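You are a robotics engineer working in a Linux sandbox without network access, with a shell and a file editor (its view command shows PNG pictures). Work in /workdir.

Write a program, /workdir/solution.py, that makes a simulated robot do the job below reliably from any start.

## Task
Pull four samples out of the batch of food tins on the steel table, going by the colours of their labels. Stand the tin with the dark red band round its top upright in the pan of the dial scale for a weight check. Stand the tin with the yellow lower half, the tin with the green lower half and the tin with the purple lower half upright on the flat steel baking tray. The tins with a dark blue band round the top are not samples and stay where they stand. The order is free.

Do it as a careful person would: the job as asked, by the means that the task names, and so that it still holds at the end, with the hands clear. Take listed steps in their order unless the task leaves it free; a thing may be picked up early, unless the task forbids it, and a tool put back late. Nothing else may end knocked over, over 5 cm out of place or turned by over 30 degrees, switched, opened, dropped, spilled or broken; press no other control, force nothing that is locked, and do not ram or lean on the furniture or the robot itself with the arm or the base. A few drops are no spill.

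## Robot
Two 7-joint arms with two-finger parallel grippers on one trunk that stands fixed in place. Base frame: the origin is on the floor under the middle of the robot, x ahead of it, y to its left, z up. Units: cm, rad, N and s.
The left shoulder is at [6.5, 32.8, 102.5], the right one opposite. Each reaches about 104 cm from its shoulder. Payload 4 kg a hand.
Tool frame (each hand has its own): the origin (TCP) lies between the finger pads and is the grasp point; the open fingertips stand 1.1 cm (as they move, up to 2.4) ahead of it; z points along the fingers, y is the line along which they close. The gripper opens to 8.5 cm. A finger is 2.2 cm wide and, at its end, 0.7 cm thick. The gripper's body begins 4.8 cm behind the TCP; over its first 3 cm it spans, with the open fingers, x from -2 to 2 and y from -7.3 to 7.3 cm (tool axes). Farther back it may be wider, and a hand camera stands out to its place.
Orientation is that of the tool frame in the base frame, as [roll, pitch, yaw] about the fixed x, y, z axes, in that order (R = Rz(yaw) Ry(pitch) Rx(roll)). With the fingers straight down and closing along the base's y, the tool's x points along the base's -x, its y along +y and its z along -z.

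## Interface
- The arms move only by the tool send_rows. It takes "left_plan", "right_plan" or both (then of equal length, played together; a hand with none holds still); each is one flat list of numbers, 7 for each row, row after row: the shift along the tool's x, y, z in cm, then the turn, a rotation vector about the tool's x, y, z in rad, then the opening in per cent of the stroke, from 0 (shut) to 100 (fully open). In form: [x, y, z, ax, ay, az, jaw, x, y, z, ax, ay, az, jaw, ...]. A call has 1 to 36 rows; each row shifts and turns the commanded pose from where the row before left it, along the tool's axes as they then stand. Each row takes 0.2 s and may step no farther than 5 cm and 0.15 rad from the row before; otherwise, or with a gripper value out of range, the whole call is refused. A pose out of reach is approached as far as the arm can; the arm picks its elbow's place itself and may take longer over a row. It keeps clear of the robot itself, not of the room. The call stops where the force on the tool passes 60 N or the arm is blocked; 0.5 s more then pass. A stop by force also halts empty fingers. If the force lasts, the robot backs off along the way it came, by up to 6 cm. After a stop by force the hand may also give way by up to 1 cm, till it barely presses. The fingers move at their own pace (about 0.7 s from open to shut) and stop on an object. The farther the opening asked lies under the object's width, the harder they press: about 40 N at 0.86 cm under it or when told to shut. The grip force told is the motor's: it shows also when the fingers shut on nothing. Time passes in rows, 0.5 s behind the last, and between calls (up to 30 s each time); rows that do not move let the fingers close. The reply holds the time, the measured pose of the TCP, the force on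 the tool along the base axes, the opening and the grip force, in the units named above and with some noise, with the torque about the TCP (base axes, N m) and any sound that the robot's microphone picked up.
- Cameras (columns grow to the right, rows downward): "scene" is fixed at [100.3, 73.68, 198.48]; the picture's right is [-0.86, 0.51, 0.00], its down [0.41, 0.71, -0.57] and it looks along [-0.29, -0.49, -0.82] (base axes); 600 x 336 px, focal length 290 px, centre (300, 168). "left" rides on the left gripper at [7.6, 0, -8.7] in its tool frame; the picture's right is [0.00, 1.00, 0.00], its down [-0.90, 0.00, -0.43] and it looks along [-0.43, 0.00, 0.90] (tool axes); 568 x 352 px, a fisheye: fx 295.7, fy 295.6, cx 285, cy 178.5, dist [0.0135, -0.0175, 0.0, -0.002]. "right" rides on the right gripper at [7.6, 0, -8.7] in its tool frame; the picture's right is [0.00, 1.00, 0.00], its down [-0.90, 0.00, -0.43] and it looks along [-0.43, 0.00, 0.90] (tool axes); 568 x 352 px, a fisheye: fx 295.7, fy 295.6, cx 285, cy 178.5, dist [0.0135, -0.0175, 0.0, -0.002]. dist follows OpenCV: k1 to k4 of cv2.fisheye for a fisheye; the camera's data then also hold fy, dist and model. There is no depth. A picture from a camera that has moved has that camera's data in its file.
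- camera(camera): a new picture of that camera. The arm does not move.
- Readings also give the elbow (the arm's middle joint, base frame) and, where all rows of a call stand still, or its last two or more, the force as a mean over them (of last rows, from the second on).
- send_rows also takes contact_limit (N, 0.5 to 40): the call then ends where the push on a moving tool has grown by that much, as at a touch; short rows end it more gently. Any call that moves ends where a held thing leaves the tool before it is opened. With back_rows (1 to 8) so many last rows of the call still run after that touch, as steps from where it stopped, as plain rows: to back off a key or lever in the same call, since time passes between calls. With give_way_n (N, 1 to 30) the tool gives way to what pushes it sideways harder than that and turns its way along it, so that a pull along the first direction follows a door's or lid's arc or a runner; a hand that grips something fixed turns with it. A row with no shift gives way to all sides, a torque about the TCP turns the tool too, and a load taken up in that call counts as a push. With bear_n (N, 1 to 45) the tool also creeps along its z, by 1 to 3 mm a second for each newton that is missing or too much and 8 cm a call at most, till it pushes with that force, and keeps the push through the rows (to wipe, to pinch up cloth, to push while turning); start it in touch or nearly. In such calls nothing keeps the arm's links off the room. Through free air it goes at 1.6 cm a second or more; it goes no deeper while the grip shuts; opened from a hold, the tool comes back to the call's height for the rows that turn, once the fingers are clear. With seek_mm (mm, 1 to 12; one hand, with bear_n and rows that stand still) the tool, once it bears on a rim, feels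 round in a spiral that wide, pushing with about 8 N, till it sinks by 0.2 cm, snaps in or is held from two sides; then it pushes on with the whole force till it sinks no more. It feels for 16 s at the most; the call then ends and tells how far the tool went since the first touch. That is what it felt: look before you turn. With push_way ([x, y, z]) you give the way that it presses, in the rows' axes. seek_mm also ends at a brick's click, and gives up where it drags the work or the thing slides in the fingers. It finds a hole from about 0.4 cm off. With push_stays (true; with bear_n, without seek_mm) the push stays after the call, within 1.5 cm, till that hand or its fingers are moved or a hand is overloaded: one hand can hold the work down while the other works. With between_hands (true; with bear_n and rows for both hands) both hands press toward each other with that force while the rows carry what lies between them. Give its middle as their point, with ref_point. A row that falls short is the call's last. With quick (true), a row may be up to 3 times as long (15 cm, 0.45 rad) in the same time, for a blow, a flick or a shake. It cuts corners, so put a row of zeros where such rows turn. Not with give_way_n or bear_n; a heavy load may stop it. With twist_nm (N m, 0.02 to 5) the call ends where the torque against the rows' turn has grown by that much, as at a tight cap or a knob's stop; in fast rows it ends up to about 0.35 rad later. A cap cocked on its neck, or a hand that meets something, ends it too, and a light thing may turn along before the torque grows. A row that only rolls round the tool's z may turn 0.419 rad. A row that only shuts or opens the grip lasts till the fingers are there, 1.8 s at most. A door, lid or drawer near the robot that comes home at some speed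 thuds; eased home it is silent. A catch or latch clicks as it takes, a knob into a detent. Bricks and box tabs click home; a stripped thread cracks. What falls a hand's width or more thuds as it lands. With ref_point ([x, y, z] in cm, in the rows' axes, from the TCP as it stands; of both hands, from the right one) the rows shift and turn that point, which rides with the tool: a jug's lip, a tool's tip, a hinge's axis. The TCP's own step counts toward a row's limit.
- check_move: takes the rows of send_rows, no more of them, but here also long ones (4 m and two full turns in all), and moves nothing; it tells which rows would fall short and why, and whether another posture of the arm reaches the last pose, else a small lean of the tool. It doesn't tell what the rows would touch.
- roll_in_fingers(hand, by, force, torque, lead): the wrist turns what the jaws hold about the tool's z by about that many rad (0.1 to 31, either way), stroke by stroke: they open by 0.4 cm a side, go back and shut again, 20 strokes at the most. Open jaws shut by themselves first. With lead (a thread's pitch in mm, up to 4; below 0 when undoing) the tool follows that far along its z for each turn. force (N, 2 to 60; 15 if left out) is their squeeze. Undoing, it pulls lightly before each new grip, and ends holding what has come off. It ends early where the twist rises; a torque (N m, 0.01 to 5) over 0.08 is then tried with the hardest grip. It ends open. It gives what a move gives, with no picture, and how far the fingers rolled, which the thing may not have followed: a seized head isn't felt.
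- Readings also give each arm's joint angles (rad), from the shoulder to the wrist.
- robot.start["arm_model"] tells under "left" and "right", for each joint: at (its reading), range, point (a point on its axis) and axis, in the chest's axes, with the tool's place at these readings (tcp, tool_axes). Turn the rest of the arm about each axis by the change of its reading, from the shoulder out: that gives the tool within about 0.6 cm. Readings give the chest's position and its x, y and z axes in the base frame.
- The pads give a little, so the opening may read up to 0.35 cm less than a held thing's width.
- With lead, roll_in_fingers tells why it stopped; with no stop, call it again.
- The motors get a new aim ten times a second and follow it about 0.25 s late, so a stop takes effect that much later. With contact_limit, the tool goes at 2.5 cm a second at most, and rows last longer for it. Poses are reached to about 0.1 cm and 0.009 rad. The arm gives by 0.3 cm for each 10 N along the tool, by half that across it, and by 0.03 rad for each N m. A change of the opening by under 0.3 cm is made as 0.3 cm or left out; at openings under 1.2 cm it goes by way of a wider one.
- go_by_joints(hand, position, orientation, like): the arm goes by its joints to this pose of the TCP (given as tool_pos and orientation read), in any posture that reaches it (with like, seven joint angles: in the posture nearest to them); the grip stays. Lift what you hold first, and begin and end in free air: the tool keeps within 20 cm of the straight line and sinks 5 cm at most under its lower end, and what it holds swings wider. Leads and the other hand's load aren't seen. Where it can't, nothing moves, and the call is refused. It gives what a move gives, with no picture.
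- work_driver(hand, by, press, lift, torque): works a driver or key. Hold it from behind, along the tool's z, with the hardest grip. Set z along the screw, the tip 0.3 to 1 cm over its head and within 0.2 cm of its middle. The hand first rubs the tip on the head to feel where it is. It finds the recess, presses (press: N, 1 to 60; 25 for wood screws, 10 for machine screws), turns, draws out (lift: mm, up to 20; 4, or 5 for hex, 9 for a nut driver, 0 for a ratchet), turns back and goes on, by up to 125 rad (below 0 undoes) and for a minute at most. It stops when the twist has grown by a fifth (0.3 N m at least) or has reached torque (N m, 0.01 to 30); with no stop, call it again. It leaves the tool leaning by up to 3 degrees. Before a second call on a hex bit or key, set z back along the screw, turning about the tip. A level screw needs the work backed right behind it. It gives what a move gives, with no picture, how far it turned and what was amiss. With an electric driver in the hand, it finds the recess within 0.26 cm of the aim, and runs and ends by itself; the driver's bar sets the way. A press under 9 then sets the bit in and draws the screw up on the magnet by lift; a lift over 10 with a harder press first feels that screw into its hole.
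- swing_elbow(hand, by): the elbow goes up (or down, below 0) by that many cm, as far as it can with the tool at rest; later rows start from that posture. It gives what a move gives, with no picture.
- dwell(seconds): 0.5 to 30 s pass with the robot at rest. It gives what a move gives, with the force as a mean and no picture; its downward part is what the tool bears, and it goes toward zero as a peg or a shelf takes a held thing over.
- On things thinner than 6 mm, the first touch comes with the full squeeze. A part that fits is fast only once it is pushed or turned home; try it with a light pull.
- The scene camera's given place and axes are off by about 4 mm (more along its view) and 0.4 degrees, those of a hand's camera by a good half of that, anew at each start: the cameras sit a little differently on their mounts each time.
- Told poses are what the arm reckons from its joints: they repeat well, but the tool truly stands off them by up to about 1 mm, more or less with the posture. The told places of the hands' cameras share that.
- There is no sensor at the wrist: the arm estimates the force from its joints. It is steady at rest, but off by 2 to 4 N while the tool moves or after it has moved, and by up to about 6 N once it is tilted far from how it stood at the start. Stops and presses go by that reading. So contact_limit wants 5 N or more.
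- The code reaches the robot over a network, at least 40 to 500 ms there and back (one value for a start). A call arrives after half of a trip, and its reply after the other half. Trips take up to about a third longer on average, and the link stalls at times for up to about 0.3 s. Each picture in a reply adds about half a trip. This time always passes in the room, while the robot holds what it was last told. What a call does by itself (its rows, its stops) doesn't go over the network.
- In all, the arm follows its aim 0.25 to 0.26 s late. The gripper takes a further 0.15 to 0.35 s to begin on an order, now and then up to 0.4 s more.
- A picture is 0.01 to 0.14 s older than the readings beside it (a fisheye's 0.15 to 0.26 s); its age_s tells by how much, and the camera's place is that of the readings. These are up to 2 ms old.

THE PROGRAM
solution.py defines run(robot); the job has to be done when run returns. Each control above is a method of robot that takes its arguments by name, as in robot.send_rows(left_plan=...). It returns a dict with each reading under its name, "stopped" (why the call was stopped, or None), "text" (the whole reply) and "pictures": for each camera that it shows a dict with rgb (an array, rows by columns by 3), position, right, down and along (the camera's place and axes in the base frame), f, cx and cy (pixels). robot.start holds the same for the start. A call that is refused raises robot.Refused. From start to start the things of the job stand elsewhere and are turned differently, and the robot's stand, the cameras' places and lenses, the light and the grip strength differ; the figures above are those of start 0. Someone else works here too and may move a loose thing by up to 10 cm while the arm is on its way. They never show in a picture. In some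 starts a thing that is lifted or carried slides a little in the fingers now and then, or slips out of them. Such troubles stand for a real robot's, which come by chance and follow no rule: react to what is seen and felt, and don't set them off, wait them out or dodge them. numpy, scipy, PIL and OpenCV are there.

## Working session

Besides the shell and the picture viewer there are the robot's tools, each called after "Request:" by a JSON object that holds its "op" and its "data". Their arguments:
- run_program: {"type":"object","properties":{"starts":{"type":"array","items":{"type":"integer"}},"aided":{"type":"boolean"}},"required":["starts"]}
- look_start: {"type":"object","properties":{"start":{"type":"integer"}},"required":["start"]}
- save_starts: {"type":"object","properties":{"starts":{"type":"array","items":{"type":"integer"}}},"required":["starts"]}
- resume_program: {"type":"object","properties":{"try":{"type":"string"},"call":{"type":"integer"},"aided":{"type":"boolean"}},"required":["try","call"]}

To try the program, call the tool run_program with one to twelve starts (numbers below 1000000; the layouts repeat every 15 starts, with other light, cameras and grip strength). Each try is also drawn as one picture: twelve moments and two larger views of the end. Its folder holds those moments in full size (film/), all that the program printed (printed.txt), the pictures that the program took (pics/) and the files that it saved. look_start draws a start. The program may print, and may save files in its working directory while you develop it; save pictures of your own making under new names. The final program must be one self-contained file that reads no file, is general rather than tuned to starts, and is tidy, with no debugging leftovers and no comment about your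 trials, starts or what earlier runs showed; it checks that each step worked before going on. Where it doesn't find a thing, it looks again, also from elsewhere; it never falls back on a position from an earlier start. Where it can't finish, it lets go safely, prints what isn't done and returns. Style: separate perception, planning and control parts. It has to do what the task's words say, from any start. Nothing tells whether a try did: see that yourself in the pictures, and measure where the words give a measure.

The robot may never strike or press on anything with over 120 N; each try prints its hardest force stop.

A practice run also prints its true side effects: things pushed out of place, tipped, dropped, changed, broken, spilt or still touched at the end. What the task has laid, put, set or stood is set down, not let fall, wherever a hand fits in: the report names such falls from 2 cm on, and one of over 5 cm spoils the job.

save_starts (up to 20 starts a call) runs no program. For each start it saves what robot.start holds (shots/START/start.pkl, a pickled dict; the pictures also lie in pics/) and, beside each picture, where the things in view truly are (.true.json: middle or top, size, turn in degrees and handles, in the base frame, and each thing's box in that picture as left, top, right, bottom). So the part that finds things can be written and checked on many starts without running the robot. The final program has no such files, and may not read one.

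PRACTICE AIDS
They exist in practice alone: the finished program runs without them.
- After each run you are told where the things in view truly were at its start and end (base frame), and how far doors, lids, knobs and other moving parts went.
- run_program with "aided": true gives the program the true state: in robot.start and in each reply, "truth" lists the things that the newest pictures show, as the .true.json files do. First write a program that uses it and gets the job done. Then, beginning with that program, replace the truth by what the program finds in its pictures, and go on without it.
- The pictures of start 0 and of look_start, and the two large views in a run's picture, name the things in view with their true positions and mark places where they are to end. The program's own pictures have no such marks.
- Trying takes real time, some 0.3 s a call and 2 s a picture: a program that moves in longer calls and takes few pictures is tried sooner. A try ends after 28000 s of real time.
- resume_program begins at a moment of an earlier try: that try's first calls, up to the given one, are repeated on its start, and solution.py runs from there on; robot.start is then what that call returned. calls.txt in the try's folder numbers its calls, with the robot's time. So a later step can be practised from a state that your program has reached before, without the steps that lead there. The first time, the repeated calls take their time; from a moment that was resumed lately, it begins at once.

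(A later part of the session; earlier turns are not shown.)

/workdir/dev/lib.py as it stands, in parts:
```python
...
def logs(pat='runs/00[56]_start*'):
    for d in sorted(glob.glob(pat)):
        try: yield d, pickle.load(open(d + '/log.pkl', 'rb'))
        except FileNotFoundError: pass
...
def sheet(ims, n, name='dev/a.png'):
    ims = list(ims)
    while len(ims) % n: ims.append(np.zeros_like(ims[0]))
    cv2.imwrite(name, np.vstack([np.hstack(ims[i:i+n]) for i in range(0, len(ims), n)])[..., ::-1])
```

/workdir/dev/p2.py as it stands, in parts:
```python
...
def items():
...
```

```bash
cd /workdir; ls -la . src dev runs | head -100; cat src/a_head.py
```

```text
.:
total 48
drwxr-xr-x  8 agent agent  4096 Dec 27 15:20 .
drwxr-xr-x 22 root  root   4096 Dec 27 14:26 ..
drwxr-xr-x  2 agent agent  4096 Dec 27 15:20 dev
drwxr-xr-x  2 agent agent  4096 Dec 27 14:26 pics
drwxr-xr-x 17 agent agent  4096 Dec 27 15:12 runs
drwxr-xr-x 62 agent agent  4096 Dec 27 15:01 shots
-rw-r--r--  1 agent agent 12433 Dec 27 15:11 solution.py
drwxr-xr-x  2 agent agent  4096 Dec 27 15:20 src
drwxr-xr-x  3 agent agent  4096 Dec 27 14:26 start0

dev:
total 15252
drwxr-xr-x 2 agent agent    4096 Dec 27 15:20 .
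drwxr-xr-x 8 agent agent    4096 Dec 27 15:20 ..
-rw-r--r-- 1 agent agent  768774 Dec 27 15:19 a.png
-rw-r--r-- 1 agent agent   12433 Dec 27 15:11 aided1.py
-rw-r--r-- 1 agent agent 1455519 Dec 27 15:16 b.png
-rw-r--r-- 1 agent agent    1209 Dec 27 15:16 lib.py
-rw-r--r-- 1 agent agent 2040356 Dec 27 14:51 m0.png
-rw-r--r-- 1 agent agent 2023343 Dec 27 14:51 m12.png
-rw-r--r-- 1 agent agent  716780 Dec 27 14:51 m18.png
-rw-r--r-- 1 agent agent 2059551 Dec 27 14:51 m6.png
-rw-r--r-- 1 agent agent 3251655 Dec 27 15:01 n0.png
-rw-r--r-- 1 agent agent 3240823 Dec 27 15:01 n21.png
-rw-r--r-- 1 agent agent    2955 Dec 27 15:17 p1.py
-rw-r--r-- 1 agent agent    2365 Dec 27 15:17 p2.py
-rw-r--r-- 1 agent agent    3085 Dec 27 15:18 p3.py
-rw-r--r-- 1 agent agent    1885 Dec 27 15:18 p4.py
-rw-r--r-- 1 agent agent    3326 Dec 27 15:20 t1.py

runs:
total 68
drwxr-xr-x 17 agent agent 4096 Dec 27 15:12 .
drwxr-xr-x  8 agent agent 4096 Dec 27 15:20 ..
drwxr-xr-x  4 agent agent 4096 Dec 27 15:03 004_start0
drwxr-xr-x  4 agent agent 4096 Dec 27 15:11 005_start0
drwxr-xr-x  4 agent agent 4096 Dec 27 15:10 005_start8
drwxr-xr-x  4 agent agent 4096 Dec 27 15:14 006_start1
drwxr-xr-x  4 agent agent 4096 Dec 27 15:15 006_start10
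drwxr-xr-x  4 agent agent 4096 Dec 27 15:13 006_start11
drwxr-xr-x  4 agent agent 4096 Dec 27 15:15 006_start12
drwxr-xr-x  4 agent agent 4096 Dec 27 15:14 006_start13
drwxr-xr-x  4 agent agent 4096 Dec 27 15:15 006_start2
drwxr-xr-x  4 agent agent 4096 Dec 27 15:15 006_start3
drwxr-xr-x  4 agent agent 4096 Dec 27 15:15 006_start4
drwxr-xr-x  4 agent agent 4096 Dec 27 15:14 006_start5
drwxr-xr-x  4 agent agent 4096 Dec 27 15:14 006_start6
drwxr-xr-x  4 agent agent 4096 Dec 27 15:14 006_start7
drwxr-xr-x  4 agent agent 4096 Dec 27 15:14 006_start9

src:
total 28
drwxr-xr-x 2 agent agent  4096 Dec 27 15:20 .
drwxr-xr-x 8 agent agent  4096 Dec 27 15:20 ..
-rw-r--r-- 1 agent agent  4045 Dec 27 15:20 a_head.py
-rw-r--r-- 1 agent agent 14752 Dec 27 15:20 b_perception.py
"""Sorts four sample tins out of a batch by the colours of their labels.

The tin with the dark red band goes into the pan of the dial scale; the tins with a yellow, green and purple
lower half go onto the baking tray. The parts are: geometry, perception, planning, control and the job itself.
Lengths are in cm, angles in rad and forces in N, all in the robot's base frame unless said otherwise.
"""
from dataclasses import dataclass, field
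from itertools import product
from typing import NamedTuple

import cv2
import numpy as np
from scipy import ndimage, signal
from scipy.spatial.transform import Rotation

# ======================================================================================================================
# Geometry of the things and of the robot
# ======================================================================================================================

UP = np.array([0.0, 0.0, 1.0])
TABLE_Z = 90.0
TIN_RADIUS, TIN_HEIGHT = 3.7, 11.0
TRAY_HALF = np.array([18.0, 13.0])
TRAY_FLOOR_Z, TRAY_RIM_Z = TABLE_Z + 0.4, TABLE_Z + 1.8
PAN_RADIUS, PAN_FLAT_RADIUS = 13.6, 6.1
PAN_FLOOR_Z, PAN_RIM_Z = TABLE_Z + 22.8, TABLE_Z + 27.0
SCALE_RADIUS, SCALE_TOP_Z = 16.5, TABLE_Z + 20.0

GOALS = {"yellow": "tray", "green": "tray", "purple": "tray", "red": "pan"}

SIDES = ("left", "right")
WRIST_TO_TCP = 31.0
CAMERA_IN_TOOL = np.array([7.6, 0.0, -8.7])
CAMERA_LEAN = 0.445


class Pose(NamedTuple):
    """A place and a rotation matrix whose columns are the frame's axes."""
    at: np.ndarray
    axes: np.ndarray

    def shifted(self, by):
        return Pose(self.at + by, self.axes)

    def raised(self, by):
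        return self.shifted(UP * by)


def heading(angle):
    return np.array([np.cos(angle), np.sin(angle), 0.0])


def bearing(vector):
    return np.arctan2(vector[1], vector[0])


def flat_distance(a, b):
    return np.hypot(a[0] - b[0], a[1] - b[1])


def tool_axes(yaw, tilt):
    """Fingers that lean out of the vertical by tilt, towards yaw; they close level and the camera is on top."""
    z = heading(yaw) * np.sin(tilt) - UP * np.cos(tilt)
    x = heading(yaw) * np.cos(tilt) + UP * np.sin(tilt)
    return np.column_stack([x, np.cross(z, x), z])


def between(start, end, shares):
    """Poses at the given shares of the direct way from start to end."""
    turn = Rotation.from_matrix(start.axes.T @ end.axes).as_rotvec()
    turns = Rotation.from_rotvec(np.outer(shares, turn)).as_matrix()
    return [Pose(start.at + share * (end.at - start.at), start.axes @ part) for share, part in zip(shares, turns)]


def tool_pose(reading, side):
    axes = Rotation.from_euler("xyz", reading[side + "_orientation"]).as_matrix()
    return Pose(np.array(reading[side + "_tool_pos"]), axes)


def _hand_balls():
    """Balls (x, y, z, radius in the tool frame) that cover the open fingers, the hand, its camera and the wrist."""
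    finger = [(0.6, 4.65, 0.7, 0.65), (0.6, 4.65, -0.6, 0.65), (0.6, 4.7, -1.9, 0.7), (0.7, 5.3, -3.0, 0.9),
              (0.8, 6.5, -4.0, 1.0), (1.1, 4.7, -4.2, 1.0), (1.1, 3.4, -5.6, 1.1), (1.0, 6.3, -5.8, 1.1),
              (1.0, 6.3, -7.5, 1.1), (1.0, 4.5, -8.3, 1.3)]
    balls = [(x * i, y * j, z, r) for x, y, z, r in finger for i, j in product((-1, 1), repeat=2)]
    balls += [(2.2 * i, 2.2 * j, -8.3, 1.9) for i, j in product((-1, 1), repeat=2)]
    balls += [(0, 0, -11.0, 4.4), (0, 0, -14.0, 4.6), (7.6, 0, -10.0, 3.2)]
    balls += [(0, 0, z, 5.2) for z in np.arange(-17.0, -34.0, -4.0)]
    return np.array(balls)


HAND_BALLS = _hand_balls()


def hand_balls(pose):
    return np.column_stack([pose.at + HAND_BALLS[:, :3] @ pose.axes.T, HAND_BALLS[:, 3]])


def arm_balls(shoulder, elbow, pose):
    """Balls that cover a whole arm."""
    wrist = pose.at - WRIST_TO_TCP * pose.axes[:, 2]
    centres = np.vstack([np.linspace(shoulder - 15 * UP, shoulder, 4), np.linspace(shoulder, elbow, 10),
                         np.linspace(elbow, wrist, 8)])
    return np.vstack([np.column_stack([centres, np.full(len(centres), 6.0)]), hand_balls(pose)])
```

```bash
cd /workdir; cat src/b_perception.py
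```

```text
# ======================================================================================================================
# Perception
# ======================================================================================================================

# A lid's rim and its two pressed rings: radius and weight.
LID_RINGS = ((3.52, 1.0), (2.78, 0.6), (2.03, 0.5))
# Where a label carries its colour (heights over the tin's foot), and that colour's range of hue (degrees in the
# plane of log(R/G) and log(B/G)) and least chroma, both against the label's own white.
BAND, WAIST, LOWER_HALF = (8.3, 11.0), (5.5, 8.0), (0.8, 4.2)
LABELS = {"blue": (BAND, (85, 135), 0.2), "red": (BAND, (-32, 5), 0.27), "purple": (LOWER_HALF, (-5, 35), 0.22),
          "yellow": (LOWER_HALF, (-95, -71), 0.4), "green": (LOWER_HALF, (-150, -103), 0.28)}


@dataclass
class Tin:
    """A tin: the middle of its foot, the way from there to its lid, and how much was seen of each label colour."""
    foot: np.ndarray
    axis: np.ndarray = field(default_factory=UP.copy)
    votes: dict = field(default_factory=dict)
    lid_score: float = 0.0

    @property
    def colour(self):
        ranked = sorted(self.votes, key=self.votes.get, reverse=True)
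        clear = ranked and self.votes[ranked[0]] > max(0.5, 2.5 * self.votes[ranked[1]])
        return ranked[0] if clear else None

    @property
    def standing(self):
        return self.axis[2] > 0.9

    @property
    def middle(self):
        return self.foot + self.axis * TIN_HEIGHT / 2


class Tray(NamedTuple):
    centre: np.ndarray
    yaw: float

    def to_local(self, point):
        offset = np.asarray(point)[..., :2] - self.centre
        return np.stack([offset @ heading(self.yaw)[:2], offset @ heading(self.yaw + np.pi / 2)[:2]], axis=-1)

    def to_base(self, local):
        return self.centre + local @ np.array([heading(self.yaw)[:2], heading(self.yaw + np.pi / 2)[:2]])

    def inside_by(self, point):
        return (TRAY_HALF - np.abs(self.to_local(point))).min(axis=-1)


def project(camera, points):
    """Column and row of the points in a camera's picture; far outside it for those behind the camera."""
    offset = np.asarray(points) - camera["position"]
    x, y, z = (offset @ np.asarray(camera[axis]) for axis in ("right", "down", "along"))
    scale = 1 / np.maximum(z, 1e-3)
    if camera.get("model") == "fisheye":
        radius = np.hypot(x, y) + 1e-9
        angle = np.minimum(np.arctan2(radius, z), 1.4)
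        scale = angle * (1 + sum(k * angle ** (2 * i + 2) for i, k in enumerate(camera["dist"]))) / radius
    column = camera["cx"] - 0.5 + camera["f"] * x * scale
    row = camera["cy"] - 0.5 + camera.get("fy", camera["f"]) * y * scale
    return np.clip(np.stack([column, row], axis=-1), -5000, 5000).astype(np.float32)


def sample(image, pixels):
    return cv2.remap(image, pixels[..., 0], pixels[..., 1], cv2.INTER_LINEAR)


def mount_error(picture, pose, width, mean_log_grey):
    """How far a hand's camera sits from its told place (tool frame), from where it sees the open finger pads."""
    edges = []
    for side in (-1, 1):
        pad = side * width / 2
        edges += [(x, pad, 1.1, 0, -0.7 * side, 0.7) for x in np.linspace(-0.9, 0.9, 14)]
        edges += [(1.1, pad + side * y, 1.1, 0.5, 0, 0.87) for y in np.linspace(0.1, 0.6, 8)]
        edges += [(-1.1, pad, z, 0, -side, 0) for z in np.linspace(-2.3, 0.8, 16)]
    points, outward = np.hsplit(np.array(edges), 2)
    grey = cv2.GaussianBlur(mean_log_grey, (0, 0), 0.8)
    best = np.zeros(3)
    for step, count in ((0.09, 9), (0.02, 4)):
        errors = best + step * np.array(list(product(range(-count, count + 1), repeat=3)))
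        outside, inside = (sample(grey, project(picture, pose.at + (points + gap * outward - errors[:, None])
                                                @ pose.axes.T)) for gap in (0.05, -0.05))
        contrast = np.tanh((outside - inside) / 0.4).mean(axis=1)
        best = errors[contrast.argmax()]
    return best if contrast.max() > 0.3 else np.zeros(3)


class View:
    """One picture, with the robot masked out, and the direction and strength of its edges."""

    def __init__(self, picture, hiding_balls):
        self.camera = picture
        self.position = np.asarray(picture["position"])
        self.rgb = picture["rgb"].astype(np.float32)
        self.usable = self._usable(hiding_balls)
        smooth = cv2.GaussianBlur(self.rgb, (0, 0), 0.7)
        gx, gy = cv2.Sobel(smooth, cv2.CV_32F, 1, 0) / 8, cv2.Sobel(smooth, cv2.CV_32F, 0, 1) / 8
        tensor = np.dstack([(gx * gx).mean(axis=2), (gx * gy).mean(axis=2), (gy * gy).mean(axis=2)])
        self.white = np.percentile(self.rgb[self.usable > 0], 90, axis=0)
        faint = self.white.mean() / 40
        self.tensor = tensor / (tensor[..., :1] + tensor[..., 2:] + faint ** 2)

    def _usable(self, balls):
        camera = self.camera
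        mask = np.zeros(self.rgb.shape[:2], np.float32)
        mask[2:-2, 2:-2] = 1
        if camera.get("model") == "fisheye":
            rows, columns = np.indices(mask.shape)
            mask[np.hypot(columns - camera["cx"], rows - camera["cy"]) > 1.04 * camera["f"]] = 0
        for *centre, radius in balls:
            offset = centre - self.position
            if offset @ camera["along"] > radius:
                size = camera["f"] * np.arcsin(min(1.0, (radius + 0.25) / np.linalg.norm(offset)))
                cv2.circle(mask, tuple(int(v) for v in project(camera, centre)), int(size), 0, -1)
        return mask

    def sharpness(self, points, normals):
        """Pixels per cm on surfaces with these normals; 0 where the picture doesn't show them."""
        offset = self.position - points
        facing = (offset * normals).sum(axis=-1) / (offset ** 2).sum(axis=-1)
        return self.camera["f"] * np.maximum(facing, 0) * (sample(self.usable, project(self.camera, points)) > 0.99)

    def level_edges(self, grid):
        """Edges on a level grid of points as complex numbers: strength (0 to 1) and twice their normal's angle."""
        pixels = project(self.camera, grid)
        xx, xy, yy = np.moveaxis(sample(self.tensor, pixels), -1, 0)
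        u, v = (np.gradient(part, axis=1) + 1j * np.gradient(part, axis=0) for part in np.moveaxis(pixels, -1, 0))
        turned = xx * u * u + 2 * xy * u * v + yy * v * v
        size = xx * np.abs(u) ** 2 + 2 * xy * (u * v.conj()).real + yy * np.abs(v) ** 2
        return turned * (xx + yy) / (size + 1e-9)

    def chroma(self, points):
        """How colourful the picture is at the points, against its own white."""
        ratio = np.log((sample(self.rgb, project(self.camera, points)) + 8) / (self.white + 8))
        return ratio.max(axis=-1) - ratio.min(axis=-1)


def level_grid(centre, reach, z, cell):
    steps = np.arange(-round(reach / cell), round(reach / cell) + 1) * cell
    x, y = np.meshgrid(centre[0] + steps, centre[1] + steps)
    return np.stack([x, y, np.full_like(x, z)], axis=-1)


class LevelMap:
    """What several views show on one level plane; each place is told mostly by the views that see it best."""

    def __init__(self, views, centre, reach, z, cell, colourful_from=None):
        self.grid, self.cell = level_grid(centre, reach, z, cell), cell
        weights = np.array([view.sharpness(self.grid, UP) ** 2 for view in views])
        self.seen = (weights.sum(axis=0) > 0).astype(float)
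        self.sharpness = np.sqrt(weights.max(axis=0))
        weights /= weights.sum(axis=0) + 1e-9
        self.edges = sum(weight * view.level_edges(self.grid) for weight, view in zip(weights, views))
        self.chroma = sum(weight * view.chroma(self.grid) for weight, view in zip(weights, views))

    def offsets(self, reach):
        """The places of a pattern that reaches so far, as complex numbers."""
        points = level_grid((0, 0), reach, 0, self.cell)
        return points[..., 0] + 1j * points[..., 1]

    def mean(self, values, pattern, least_seen=0.7):
        """The mean of the values under a point-symmetric pattern, for each place of the pattern's middle."""
        pattern = pattern / np.abs(pattern).sum()
        seen = signal.fftconvolve(self.seen, np.abs(pattern), "same")
        return signal.fftconvolve(values, pattern, "same").real / np.maximum(seen, least_seen)

    def circles(self, rings, blur):
        """How well edges run along concentric circles about each place."""
        at = self.offsets(max(radius for radius, _ in rings) + 3 * blur)
        weight = sum(share * np.exp(-0.5 * ((np.abs(at) - radius) / blur) ** 2) for radius, share in rings)
        return self.mean(self.edges, weight * np.exp(-2j * np.angle(at)))

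    def ring_mean(self, values, inner, outer):
        distance = np.abs(self.offsets(outer))
        return self.mean(values, 1.0 * ((distance >= inner) & (distance <= outer)), 0.2)

    def best(self, scores, near=None, within=np.inf):
        """The place and value of the highest score, if need be within a distance of a point."""
        if near is not None:
            scores = np.where(np.linalg.norm(self.grid[..., :2] - near[:2], axis=-1) <= within, scores, -np.inf)
        index = np.unravel_index(scores.argmax(), scores.shape)
        return self.grid[index][:2], scores[index]


def find_pan(views, near, within):
    """The middle of the scale's pan and its score: a circle of the right size, plain and grey within."""
    plane = LevelMap(views, near, within + PAN_RADIUS + 2, PAN_RIM_Z, 0.4)
    busy = plane.ring_mean(np.abs(plane.edges), 7.5, PAN_RADIUS - 2.5)
    colourful = np.maximum(plane.ring_mean(plane.chroma, 7.5, PAN_RADIUS - 1.5) - 0.25, 0)
    return plane.best(plane.circles([(PAN_RADIUS - 0.1, 1.0)], 0.3) - 0.3 * busy - colourful, near, within)


def find_tray(views, near, within):
    """The baking tray and its score: a rectangular rim of the right size round a plain, grey floor."""
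    plane = LevelMap(views, near, within + 24, TRAY_RIM_Z - 0.4, 0.5)
    clutter = 0.6 * np.abs(plane.edges) + np.maximum(plane.chroma - 0.3, 0)
    at = plane.offsets(23.5)

    def fit(yaw):
        local = at * np.exp(-1j * yaw)
        x, y = np.abs(local.real) - TRAY_HALF[0] + 0.45, np.abs(local.imag) - TRAY_HALF[1] + 0.45
        ends = plane.mean(plane.edges, np.exp(-0.5 * (x / 0.4) ** 2 - 2j * yaw) * (y < -1))
        sides = plane.mean(plane.edges, -np.exp(-0.5 * (y / 0.4) ** 2 - 2j * yaw) * (x < -1))
        rim = np.sqrt(np.maximum(ends, 0) * np.maximum(sides, 0))
        centre, score = plane.best(rim - plane.mean(clutter, 1.0 * (np.maximum(x, y) < -2), 0.2), near, within)
        return Tray(centre, yaw), score

    coarse, _ = max(map(fit, np.radians(np.arange(0, 180, 5))), key=lambda found: found[1])
    return max(map(fit, coarse.yaw + np.radians(np.arange(-3, 4))), key=lambda found: found[1])


def fit_lid(view, foot, within):
    """Where a standing tin that is expected near this foot truly is, and the score of its lid, from a close view."""
    plane = LevelMap([view], foot, within + TIN_RADIUS + 0.6, foot[2] + TIN_HEIGHT - 0.1, 0.05)
    place, score = plane.best(plane.circles(LID_RINGS, 0.12), foot, within)
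    return np.append(place, foot[2]), score


def label_patch(view, tin, heights, others):
    """Colours of the label that faces the view between two heights, and their sharpness; one row per height."""
    towards = view.position - tin.middle
    towards -= (towards @ tin.axis) * tin.axis
    towards /= np.linalg.norm(towards) + 1e-9
    angles = np.linspace(-1.0, 1.0, 17)[:, None]
    normals = np.cos(angles) * towards + np.sin(angles) * np.cross(tin.axis, towards)
    points = tin.foot + TIN_RADIUS * normals + np.linspace(*heights, 10)[:, None, None] * tin.axis
    sharpness = view.sharpness(points, normals)
    rays = view.position - points
    for other in others:
        if other.standing:
            closest = ((other.foot - points) * rays)[..., :2].sum(axis=-1) / (rays[..., :2] ** 2).sum(axis=-1)
            over_lid = (other.foot[2] + TIN_HEIGHT - points[..., 2]) / rays[..., 2]
            nearest = points + np.clip(closest, 0, np.maximum(over_lid, 0))[..., None] * rays
            sharpness *= np.linalg.norm((nearest - other.foot)[..., :2], axis=-1) > TIN_RADIUS + 0.2
    return sample(view.rgb, project(view.camera, points)), sharpness * (sharpness > 1.0)


def label_votes(view, tin, others):
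    """How much of each label colour a view shows on a tin: the share of its part of the label times its sharpness."""
    votes = dict.fromkeys(LABELS, 0.0)
    patches = {heights: label_patch(view, tin, heights, others) for heights in (BAND, WAIST, LOWER_HALF)}
    waist = patches[WAIST][0][patches[WAIST][1] > 0]
    if len(waist) < 25:
        return votes
    white = waist[waist.sum(axis=1) >= np.percentile(waist.sum(axis=1), 60)].mean(axis=0)
    shade = np.log((white + 8) / (view.white + 8))
    if shade.mean() < -0.5 or np.ptp(shade) > 0.25:
        return votes
    for colour, (heights, (low, high), least_chroma) in LABELS.items():
        rgb, sharpness = patches[heights]
        red, green, blue = np.moveaxis(np.log((rgb + 8) / (white + 8)), -1, 0)
        hue = np.degrees(np.arctan2(blue - green, red - green))
        matches = (hue > low) & (hue < high) & (np.hypot(blue - green, red - green) > least_chroma)
        if heights == BAND:
            matches &= np.maximum(red, blue) < -0.35
        rows = np.sort((matches * np.minimum(sharpness, 5.0)).mean(axis=1))
        votes[colour] = rows[-(4 if heights == BAND else 8):].mean()
    return votes


def add_votes(tins, views):
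    for tin, view in product(tins, views):
        others = [other for other in tins if other is not tin and other.lid_score > 0.25]
        for colour, vote in label_votes(view, tin, others).items():
            tin.votes[colour] = tin.votes.get(colour, 0.0) + vote


def find_standing_tins(views, near, within, foot_z=TABLE_Z):
    """Tins that stand at one height: grey lids with rings, over a label or seen sharply enough to be sure."""
    plane = LevelMap(views, near, within + TIN_RADIUS + 1, foot_z + TIN_HEIGHT, 0.25)
    scores = plane.circles(LID_RINGS, 0.18) - np.maximum(plane.ring_mean(plane.chroma, 0, 3.2) - 0.3, 0)
    peaks = np.argwhere((scores == ndimage.maximum_filter(scores, 9)) & (scores > 0.14))
    tins, sure = [], []
    for index in sorted(map(tuple, peaks), key=lambda index: -scores[index]):
        foot = np.append(plane.grid[index][:2], foot_z)
        if flat_distance(foot, near) <= within and all(flat_distance(foot, t.foot) > 6.0 for t in tins):
            tins.append(Tin(foot, lid_score=scores[index]))
            sure.append(scores[index] > 0.3 and plane.sharpness[index] > 5.0)
    add_votes(tins, views)
    return tins, sure
```

```bash
cd /workdir; cat dev/aided1.py; cat dev/lib.py; cat dev/t1.py
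```

```text
import pickle, time
from collections import namedtuple
import numpy as np
from scipy.spatial.transform import Rotation

TABLE_Z = 90.0
LOG = []
def print(*a):
    LOG.append(' '.join(str(x) for x in a))
TIN_R, TIN_H = 3.7, 11.0
PAN_R, PAN_RIM_Z, PAN_FLOOR_Z = 13.6, 117.0, 112.8
TRAY_HALF = np.array([17.7, 12.7]); TRAY_FLOOR_Z = 90.4
UP = np.array([0., 0., 1.])
GRIP_DEPTH = 2.7
Pose = namedtuple('Pose', 'at axes')
CAM_AT = np.array([7.6, 0, -8.7]); CAM_LEAN = 0.4454

def tool_axes(yaw, tilt):
    out = np.array([np.cos(yaw), np.sin(yaw), 0.])
    z = out*np.sin(tilt) - UP*np.cos(tilt); x = out*np.cos(tilt) + UP*np.sin(tilt)
    return np.column_stack([x, np.cross(z, x), z])

def raised(p, h): return Pose(p.at + UP*h, p.axes)
def bearing(v): return np.arctan2(v[1], v[0])

def spheres():
    s = []
    for a in (-1, 1):
        for b in (-1, 1):
            s += [(.6*a, 4.65*b, z, .65) for z in (.7, -.6, -1.9)]
            s += [(.7*a, 5.4*b, -3, .8), (.8*a, 6.5*b, -4, .9), (a, 6.3*b, -5.8, 1), (a, 6.3*b, -7.5, 1), (a, 3.5*b, -5.5, 1)]
    s += [(0, 0, -9.5, 3.9), (0, 0, -13, 4), (7.6, 0, -9.7, 3.2)] + [(0, 0, z, 5) for z in (-18, -23, -28, -33)]
    return np.array(s)
HAND = spheres()

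def clearance(poses, obstacles, held=False):
    pts = np.concatenate([p.at + HAND[:, :3] @ p.axes.T for p in poses]); r = np.tile(HAND[:, 3], len(poses))
    o = np.array(obstacles)
    side = np.linalg.norm(pts[:, None, :2] - o[:, :2], axis=2) - o[:, 2]
    over = pts[:, None, 2] - o[:, 3]
    d = np.where((side > 0) & (over > 0), np.hypot(side, over), np.maximum(side, over)) - r[:, None]
    c = d.min()
    if held:
        at = np.array([p.at for p in poses])
        side = np.linalg.norm(at[:, None, :2] - o[:, :2], axis=2) - o[:, 2] - TIN_R
        over = at[:, None, 2] - (TIN_H - GRIP_DEPTH) - o[:, 3]
        c = min(c, np.maximum(side, over).min())
    return c

def between(a, b, shares):
    turn = Rotation.from_matrix(a.axes.T @ b.axes).as_rotvec()
    return [Pose(a.at + s*(b.at - a.at), a.axes @ Rotation.from_rotvec(s*turn).as_matrix()) for s in shares]

def row(a, b, jaw):
    return [float(v) for v in (*(a.axes.T @ (b.at - a.at)), *Rotation.from_matrix(a.axes.T @ b.axes).as_rotvec(), jaw)]

class Dev:
    def __init__(s, robot):
        s.robot = robot; s.n = 0; s.truth = {}; s.r = robot.start; s.log = []
        s.note(robot.start, 'start')
    def note(s, r, tag):
        blue = [t for t in r.get('truth', []) if t['name'].startswith('coconut')]
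        for t in r.get('truth', []):
            if t['name'] == 'scale pan' and 'top' not in t or t['name'] == 'baking tray' and 'top' not in t: continue
            if not t['name'].startswith('coconut'): s.truth[t['name']] = t
        for t in blue:
            for k in range(3):
                o = s.truth.get('coconut%d' % k)
                if o is None or np.linalg.norm(np.subtract(o['centre'], t['centre'])) < 5:
                    s.truth['coconut%d' % k] = t; break
        if r['pictures']:
            s.log.append(dict(tag=tag, pictures=r['pictures'], truth=dict(s.truth), reading={k: v for k, v in s.r.items() if k not in ('pictures', 'truth', 'text')}))
    def look(s, cam, tag):
        s.note(s.robot.camera(camera=cam), tag)
    def save(s):
        pickle.dump(s.log, open('log.pkl', 'wb')); open('log.txt','w').write('\n'.join(LOG)); LOG.clear()

class Arm:
    def __init__(s, dev, side):
        s.dev, s.robot, s.side, s.jaw = dev, dev.robot, side, 100
        m = s.robot.start['arm_model'][side]
        s.shoulder = np.array(m['point'][1]) + s.robot.start['chest position']
        s.roll_sign = np.sign(np.dot(m['axis'][6], m['tool_axes'][2]))
    @property
    def pose(s):
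        r = s.dev.r
        return Pose(np.array(r[s.side+'_tool_pos']), Rotation.from_euler('xyz', r[s.side+'_orientation']).as_matrix())
    def stretch(s, p):
        return np.linalg.norm(p.at - 31*p.axes[:, 2] - s.shoulder)
    def can(s, path):
        rows = []
        for a, b in zip([s.pose] + path, path): rows += row(a, b, s.jaw)
        t = s.robot.check_move(**{s.side+'_plan': rows})['text']
        if 'short' in t: print('   check', s.side, t)
        return 'short' not in t
    def send(s, rows, **kw):
        for i in range(0, len(rows), 36):
            r = s.robot.send_rows(**{s.side+'_plan': sum(rows[i:i+36], [])}, **kw)
            s.dev.r = r; s.dev.note(r, '')
            h = s.side
            print('  ', r['t'], h, r[h+'_tool_pos'], 'F', r[h+'_wrist_force'], 'T', r[h+'_torque'], 'w', r[h+'_width'], r[h+'_grasp_force'], 'q', r[h+'_joint angles'], 'e', r[h+'_elbow'], r['stopped'] or '', [k for k in r if 'sound' in k or 'heard' in k], r.get('sound', ''))
            if r['stopped']:
                print('' if 'changed by as much' in r['stopped'] else r['text']); return r['stopped']
    def move(s, path, step=4., turn=.13, **kw):
        rows = []; last = s.pose
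        for goal in path:
            ang = Rotation.from_matrix(last.axes.T @ goal.axes).magnitude()
            n = int(np.ceil(max(np.linalg.norm(goal.at - last.at)/step, ang/turn, 1e-6)))
            w = np.r_[.33, .67, np.ones(n-1), .67, .33] if step > 1 else np.ones(n)
            for p in between(last, goal, np.cumsum(w)/w.sum()):
                rows.append(row(last, p, s.jaw)); last = p
        return s.send(rows, **kw)
    def grip(s, jaw):
        s.jaw = jaw
        return s.send([[0.]*6 + [jaw]])
    def ready(s):
        p = s.pose
        goal_at = np.array([36., s.shoulder[1]*1.05, 128.])
        j7 = s.dev.r[s.side+'_joint angles'][6]
        way = -np.sign(j7)*s.roll_sign
        half = Pose(goal_at, p.axes @ Rotation.from_rotvec([0, 0, way*np.pi/2]).as_matrix())
        path = [half, Pose(goal_at, tool_axes(0, .5))]
        s.home = path[-1]
        s.can(path); s.move(path)

def view_poses(arm, target, slant0, dist0):
    out = []
    for dy in np.radians([0, 20, -20, 40, -40, 60, -60]):
        for slant in np.radians([5, 15, 25, 35, 45]):
            for dist in (30, 37, 45, 53):
                yaw = bearing(target - arm.shoulder) + dy
                ax = tool_axes(yaw, slant + CAM_LEAN - .14)
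                p = Pose(target - dist*tool_axes(yaw, slant)[:, 2] - ax @ CAM_AT, ax)
                wrist = p.at - 31*ax[:, 2] - arm.shoulder
                ahead = wrist[:2] @ (target - arm.shoulder)[:2]/np.linalg.norm((target - arm.shoulder)[:2])
                if p.at[2] > 121 and 34 < arm.stretch(p) < 69 and ahead > 5:
                    out.append((abs(dy)*.7 + 2*abs(slant - slant0) + abs(dist - dist0)/30, p))
    return [p for _, p in sorted(out, key=lambda c: c[0])]

def stances(arm, at, tilt, obstacles, lift):
    out = []
    for dy in np.radians(np.arange(-60, 61, 10)):
        p = Pose(at, tool_axes(bearing(at - arm.shoulder) + dy, tilt))
        lo, hi = arm.stretch(p), arm.stretch(raised(p, lift))
        if lo < 30 or hi > 71.5: continue
        c = clearance([raised(p, h) for h in np.arange(0, lift + 1, 3)], obstacles)
        if c < .3: continue
        out.append((.5*dy**2 + .4*max(0, 2.5 - c)**2 + .03*max(0, hi - 66)**2 + .02*max(0, 38 - lo)**2, c, p))
    return sorted(out, key=lambda c: c[0])

def plan(arms, src, dst, obstacles, dst_obstacles):
    out = []
    for arm in arms:
        for tilt in np.radians(np.arange(20, 61, 5)):
            for carry_z in ([TABLE_Z + 5, TABLE_Z + 14.5] if dst[2] < 100 else [PAN_RIM_Z + 3.5]):
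                a = stances(arm, np.r_[src, TABLE_Z + TIN_H - GRIP_DEPTH], tilt, obstacles, max(carry_z - TABLE_Z, 8))
                b = stances(arm, dst + UP*(TIN_H - GRIP_DEPTH), tilt, dst_obstacles, max(carry_z - dst[2], 7))
                for ca, cla, pa in a[:3]:
                    for cb, clb, pb in b[:3]:
                        ua, ub = raised(pa, carry_z - TABLE_Z), raised(pb, carry_z - dst[2])
                        if clearance(between(ua, ub, np.linspace(0, 1, 25)[1:]), obstacles, True) < 1.5: continue
                        out.append((ca + cb + 2*(tilt - .5)**2 + carry_z/10, arm, pa, ua, ub, pb, (np.degrees(tilt), cla, clb, carry_z)))
    return sorted(out, key=lambda c: c[0])

def tray_spots(centre, yaw, taken, n, shoulder):
    R = np.array([[np.cos(yaw), -np.sin(yaw)], [np.sin(yaw), np.cos(yaw)]])
    g = np.array([(x, y) for x in np.linspace(-10.5, 10.5, 15) for y in np.linspace(-5.5, 5.5, 7)]) @ R.T + centre
    g = g[np.argsort(np.linalg.norm(g - shoulder[:2], axis=1))]
    out = []
    for p in g:
        if len(out) < n and all(np.linalg.norm(p - q) > 12 for q in list(taken) + out): out.append(p)
    return out[::-1]

def run(robot):
    dev = Dev(robot)
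    try: job(dev)
    finally: dev.save()

def job(dev):
    arms = [Arm(dev, 'left'), Arm(dev, 'right')]
    T = dev.truth
    for a in arms: a.ready()
    dev.look('scene', 'ready')
    names = ['peach halves tin', 'sweetcorn tin', 'garden peas tin', 'black cherries tin']
    tins = lambda: {k: np.array(v['centre']) for k, v in T.items() if k.endswith(' tin') or k.startswith('coconut')}
    def view(arm, target, slant, dist, tag):
        for p in view_poses(arm, target, slant, dist)[:4]:
            if arm.can([p]):
                arm.move([p]); dev.look(arm.side, tag); return
    mid = np.mean(list(tins().values()), axis=0)
    view(arms[1], mid, .6, 48, 'survey'); arms[1].move([arms[1].home])
    view(arms[0], np.array(T['baking tray']['top']), .4, 50, 'tray')
    view(arms[0], mid, .6, 45, 'survey')
    view(arms[0], mid, .2, 45, 'survey')
    active = arms[0]; placed = []
    for name in names:
        for attempt in range(4):
            if T[name].get('tilt', 0) > 10 or T[name]['centre'][2] < 90:
                print('LYING', T[name]); dev.look('scene', 'lying')
                view(active, np.array(T[name]['centre']), .2, 40, 'lying'); view(active, np.array(T[name]['centre']), .6, 40, 'lying'); break
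            pan = np.array(T['scale pan']['top']); tray = T['baking tray']
            others = [(*c[:2], TIN_R, c[2] + 5.5) for k, c in tins().items() if k != name]
            scale = [(*pan[:2], 16.5, 110), (*pan[:2], 14, PAN_RIM_Z)]
            src = tins()[name][:2]
            if name == names[0]: dst = pan; do = others
            else:
                dst = np.r_[tray_spots(np.array(tray['top'][:2]), np.radians(tray['yaw']), placed, 3 - len(placed), arms[0].shoulder)[0], TRAY_FLOOR_Z]; do = others + scale
            t0 = time.process_time()
            plans = plan(arms, src, dst, others + scale, do)
            print(name, attempt, src, dst, len(plans), time.process_time() - t0)
            for cost, arm, pa, ua, ub, pb, info in plans[:8]:
                if arm is not active:
                    active.move([raised(active.pose, max(0, 124 - active.pose.at[2])), active.home]); active = arm
                hover = raised(pa, 7.5)
                high = max(min(arm.pose.at[2], 124), 112)
                via = [raised(arm.pose, max(0, high - arm.pose.at[2])), raised(hover, high - hover.at[2]), hover]
                if clearance(between(via[0], hover, np.linspace(0, 1, 20)), others + scale) > 3: via.pop(1)
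                if arm.can(via + [pa, ua, ub, pb]): break
            else:
                print('NO PLAN'); break
            print('  plan', arm.side, cost, info)
            arm.move(via); dev.look(arm.side, 'hover')
            if np.linalg.norm(tins()[name][:2] - src) > 1: print('MOVED', tins()[name]); continue
            if arm.move([pa], step=.5, contact_limit=8): print('BLOCKED'); arm.move([hover]); continue
            arm.grip(0)
            stop = arm.move([ua], step=2.5)
            if not stop:
                dev.look(arm.side, 'lifted'); stop = arm.move([ub], step=3)
            if not stop:
                dev.look(arm.side, 'over'); print('  held', T[name])
                stop = arm.move([raised(pb, 3)], step=2)
            if stop or dev.r[arm.side + '_width'] < 6:
                print('LOST', stop); arm.grip(100); arm.move([raised(arm.pose, 10)])
                dev.look('scene', 'lost'); dev.look(arm.side, 'lost'); print(T[name]); continue
            arm.move([raised(pb, -1.5)], step=.25, contact_limit=7)
            arm.grip(100)
            arm.move([raised(pb, 7.5)], step=2); dev.look(arm.side, 'placed'); print('  placed', T[name])
            if name != names[0]: placed.append(dst[:2])
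            break
    active.move([raised(active.pose, max(0, 112 - active.pose.at[2])), active.home])
    dev.look('scene', 'end')
import pickle, glob, json, numpy as np, cv2, sys
np.set_printoptions(precision=2, suppress=True, linewidth=200)
def project(c, P):
    d = np.asarray(P, float) - c['position']
    x, y, z = d @ c['right'], d @ c['down'], d @ c['along']
    if c.get('model') == 'fisheye':
        r = np.hypot(x, y) + 1e-9; t = np.arctan2(r, z); k = c['dist']
        s = t*(1 + k[0]*t**2 + k[1]*t**4 + k[2]*t**6 + k[3]*t**8)/r
        return np.stack([c['cx'] + c['f']*x*s, c['cy'] + c['fy']*y*s], -1)
    return np.stack([c['cx'] + c['f']*x/z, c['cy'] + c['f']*y/z], -1)
def sample(c, P):
    uv = project(c, P).astype(np.float32) - .5
    return cv2.remap(c['rgb'], uv[..., 0], uv[..., 1], cv2.INTER_LINEAR)
def logs(pat='runs/00[56]_start*'):
    for d in sorted(glob.glob(pat)):
        try: yield d, pickle.load(open(d + '/log.pkl', 'rb'))
        except FileNotFoundError: pass
def tins(truth): return {k: np.array(v['centre']) for k, v in truth.items() if k.endswith(' tin') or k.startswith('coconut')}
def sheet(ims, n, name='dev/a.png'):
    ims = list(ims)
    while len(ims) % n: ims.append(np.zeros_like(ims[0]))
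    cv2.imwrite(name, np.vstack([np.hstack(ims[i:i+n]) for i in range(0, len(ims), n)])[..., ::-1])
import sys,time; sys.path.insert(0,'dev')
from lib import logs,tins,sheet,pickle,json,glob
exec(open('src/a_head.py').read()+open('src/b_perception.py').read())
SH={'left':np.array([6.5,32.8,102.5]),'right':np.array([6.5,-32.8,102.5])}
def mkview(c,r,h=None,off=None):
    balls=np.vstack([arm_balls(SH[s],np.array(r[s+'_elbow']),tool_pose(r,s)) for s in SIDES])
    if off is not None: c=dict(c,position=c['position']+tool_pose(r,h).axes@off)
    return View(c,balls)
def offs(L):
    o={}
    for h in SIDES:
        es=[e for e in L if h in e['pictures'] and e['tag'] in('start','survey','tray')]
        g=np.mean([np.log(e['pictures'][h]['rgb'].mean(2)+20) for e in es],0).astype(np.float32)
        o[h]=mount_error(es[0]['pictures'][h],tool_pose(es[0]['reading'],h),8.52,g)
    return o
COL={'peach':'red','cocon':'blue','sweet':'yellow','garde':'green','black':'purple'}
def rep(found,T):
    tr=[];fa=[]
    for k,t in T.items():
        m=[f for f in found if flat_distance(f.foot,t)<2.5]
        if not m: tr.append((k[:5],'MISS')); continue
        f=m[0]; c=COL[k[:5]]; tr.append((k[:5],flat_distance(f.foot,t),f.lid_score,f.votes[c],max(v for kk,v in f.votes.items() if kk!=c)))
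    for f in found:
        if min(flat_distance(f.foot,t) for t in T.values())>=2.5: fa.append((f.lid_score,max(f.votes.values()),max(f.votes,key=f.votes.get),f.foot[:2]))
    return tr,fa
def yawerr(a,deg): return abs((np.degrees(a)-deg+90)%180-90)
if __name__=='__main__':
  if 'scene' in sys.argv:
    for i in range(60):
        s=pickle.load(open(f'shots/{i}/start.pkl','rb')); th=json.load(open(f'shots/{i}/pics/000_scene.true.json'))['things']
        T={x['name']+str(k):np.array(x['centre']) for k,x in enumerate(th) if x['name'].endswith(' tin')}
        pan=[x for x in th if x['name']=='scale pan'][0]['top']; tray=[x for x in th if x['name']=='baking tray'][0]
        v=mkview(s['pictures']['scene'],s); t0=time.time()
        p,ps=find_pan([v],np.array([55,0]),85); t,ts=find_tray([v],np.array([55,0]),90); t1=time.time()
        f,sure=find_standing_tins([v],np.array([55,0]),80); tr,fa=rep(f,T)
        print(i,'pan %.1f %.2f tray %.1f %.0f %.2f'%(flat_distance(p,pan),ps,flat_distance(t.centre,tray['top']),yawerr(t.yaw,tray['yaw']),ts),'tins',sum(x[1]!='MISS' and x[3]>.4 for x in tr),'/',len(T),'false',[(round(x[0],2),round(x[1],1),x[2]) for x in fa if x[1]>.4],'%.1f %.1f'%(t1-t0,time.time()-t1))
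  else:
    for d,L in logs():
        o=offs(L); es=[e for e in L if e['tag'] in('ready','survey','tray')]
        vs=[mkview(c,e['reading'],h,o.get(h)) for e in es for h,c in e['pictures'].items()]
        T=tins(es[-1]['truth']); pan=es[-1]['truth']['scale pan']['top']; tray=es[-1]['truth']['baking tray']
        t0=time.time(); p,ps=find_pan(vs,np.array([55,0]),85); t,ts=find_tray(vs,np.array([55,0]),90); t1=time.time()
        f,sure=find_standing_tins(vs,np.array([55,0]),80); tr,fa=rep(f,T)
        print(d[-7:],'pan %.1f %.2f tray %.1f %.0f %.2f'%(flat_distance(p,pan),ps,flat_distance(t.centre,tray['top']),yawerr(t.yaw,tray['yaw']),ts),'%.1f %.1f'%(t1-t0,time.time()-t1))
        print('   ',' | '.join(x[0][:2]+(' %.1f %.2f %.1f %.1f'%x[1:] if x[1]!='MISS' else ' MISS') for x in tr))
        print('    false',[(round(float(x[0]),2),round(float(x[1]),1),x[2]) for x in fa if x[1]>.3 or x[0]>.25])
```

```bash
cd /workdir; cat > dev/v1.py <<'E'
import sys; sys.path.insert(0,'dev')
from lib import *
ims=[]
for d,L in logs('runs/006_start[14]'):
    for e in L:
        if e['tag'] in ('ready','survey','tray') or (e['tag'] in('hover','over','placed') and len(ims)%9>4):
            for h,c in e['pictures'].items():
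                im=cv2.resize(c['rgb'],(568,352)); cv2.putText(im,d[-7:]+' '+e['tag']+' '+h,(5,20),0,.6,(255,0,0),2); ims.append(im)
    ims=ims[:9*((len(ims)+8)//9)]
sheet(ims[:18],3)
E
python dev/v1.py; cat shots/0/pics/000_scene.true.json | head -c 3500
```

```text
{"time_s": 0.0, "things": [{"name": "peach halves tin", "centre": [71.2, 10.7, 95.5], "size": [7.4, 7.4, 11.0], "yaw": -114.0, "tilt": 0, "foot_top_z": [90.0, 101.0], "box": [275, 156, 294, 185]}, {"name": "scale pan", "top": [83.7, -11.3, 112.8], "size": [12.2, 12.2], "yaw": 135.0}, {"name": "sweetcorn tin", "centre": [60.8, 18.8, 95.5], "size": [7.4, 7.4, 11.0], "yaw": -40.0, "tilt": 0, "foot_top_z": [90.0, 101.0], "box": [306, 160, 326, 189]}, {"name": "baking tray", "top": [87.6, 42.5, 90.4], "size": [35.4, 25.4], "yaw": 47.0}, {"name": "garden peas tin", "centre": [43.9, 8.6, 95.5], "size": [7.4, 7.4, 11.0], "yaw": 60.0, "tilt": 0, "foot_top_z": [90.0, 101.0], "box": [326, 128, 345, 156]}, {"name": "black cherries tin", "centre": [57.9, -5.0, 95.5], "size": [7.4, 7.4, 11.0], "yaw": -4.0, "tilt": 0, "foot_top_z": [90.0, 101.0], "box": [285, 121, 302, 148]}, {"name": "coconut milk tin", "centre": [58.7, -20.5, 95.5], "size": [7.4, 7.4, 11.0], "yaw": 135.0, "tilt": 0, "foot_top_z": [90.0, 101.0], "box": [268, 101, 285, 128]}, {"name": "coconut milk tin", "centre": [49.5, -11.3, 95.5], "size": [7.4, 7.4, 11.0], "yaw": 135.0, "tilt": 0, "foot_top_z": [90.0, 101.0], "box": [295, 106, 311, 133]}, {"name": "coconut milk tin", "centre": [40.3, -2.1, 95.5], "size": [7.4, 7.4, 11.0], "yaw": 135.0, "tilt": 0, "foot_top_z": [90.0, 101.0], "box": [320, 111, 338, 138]}]}
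```

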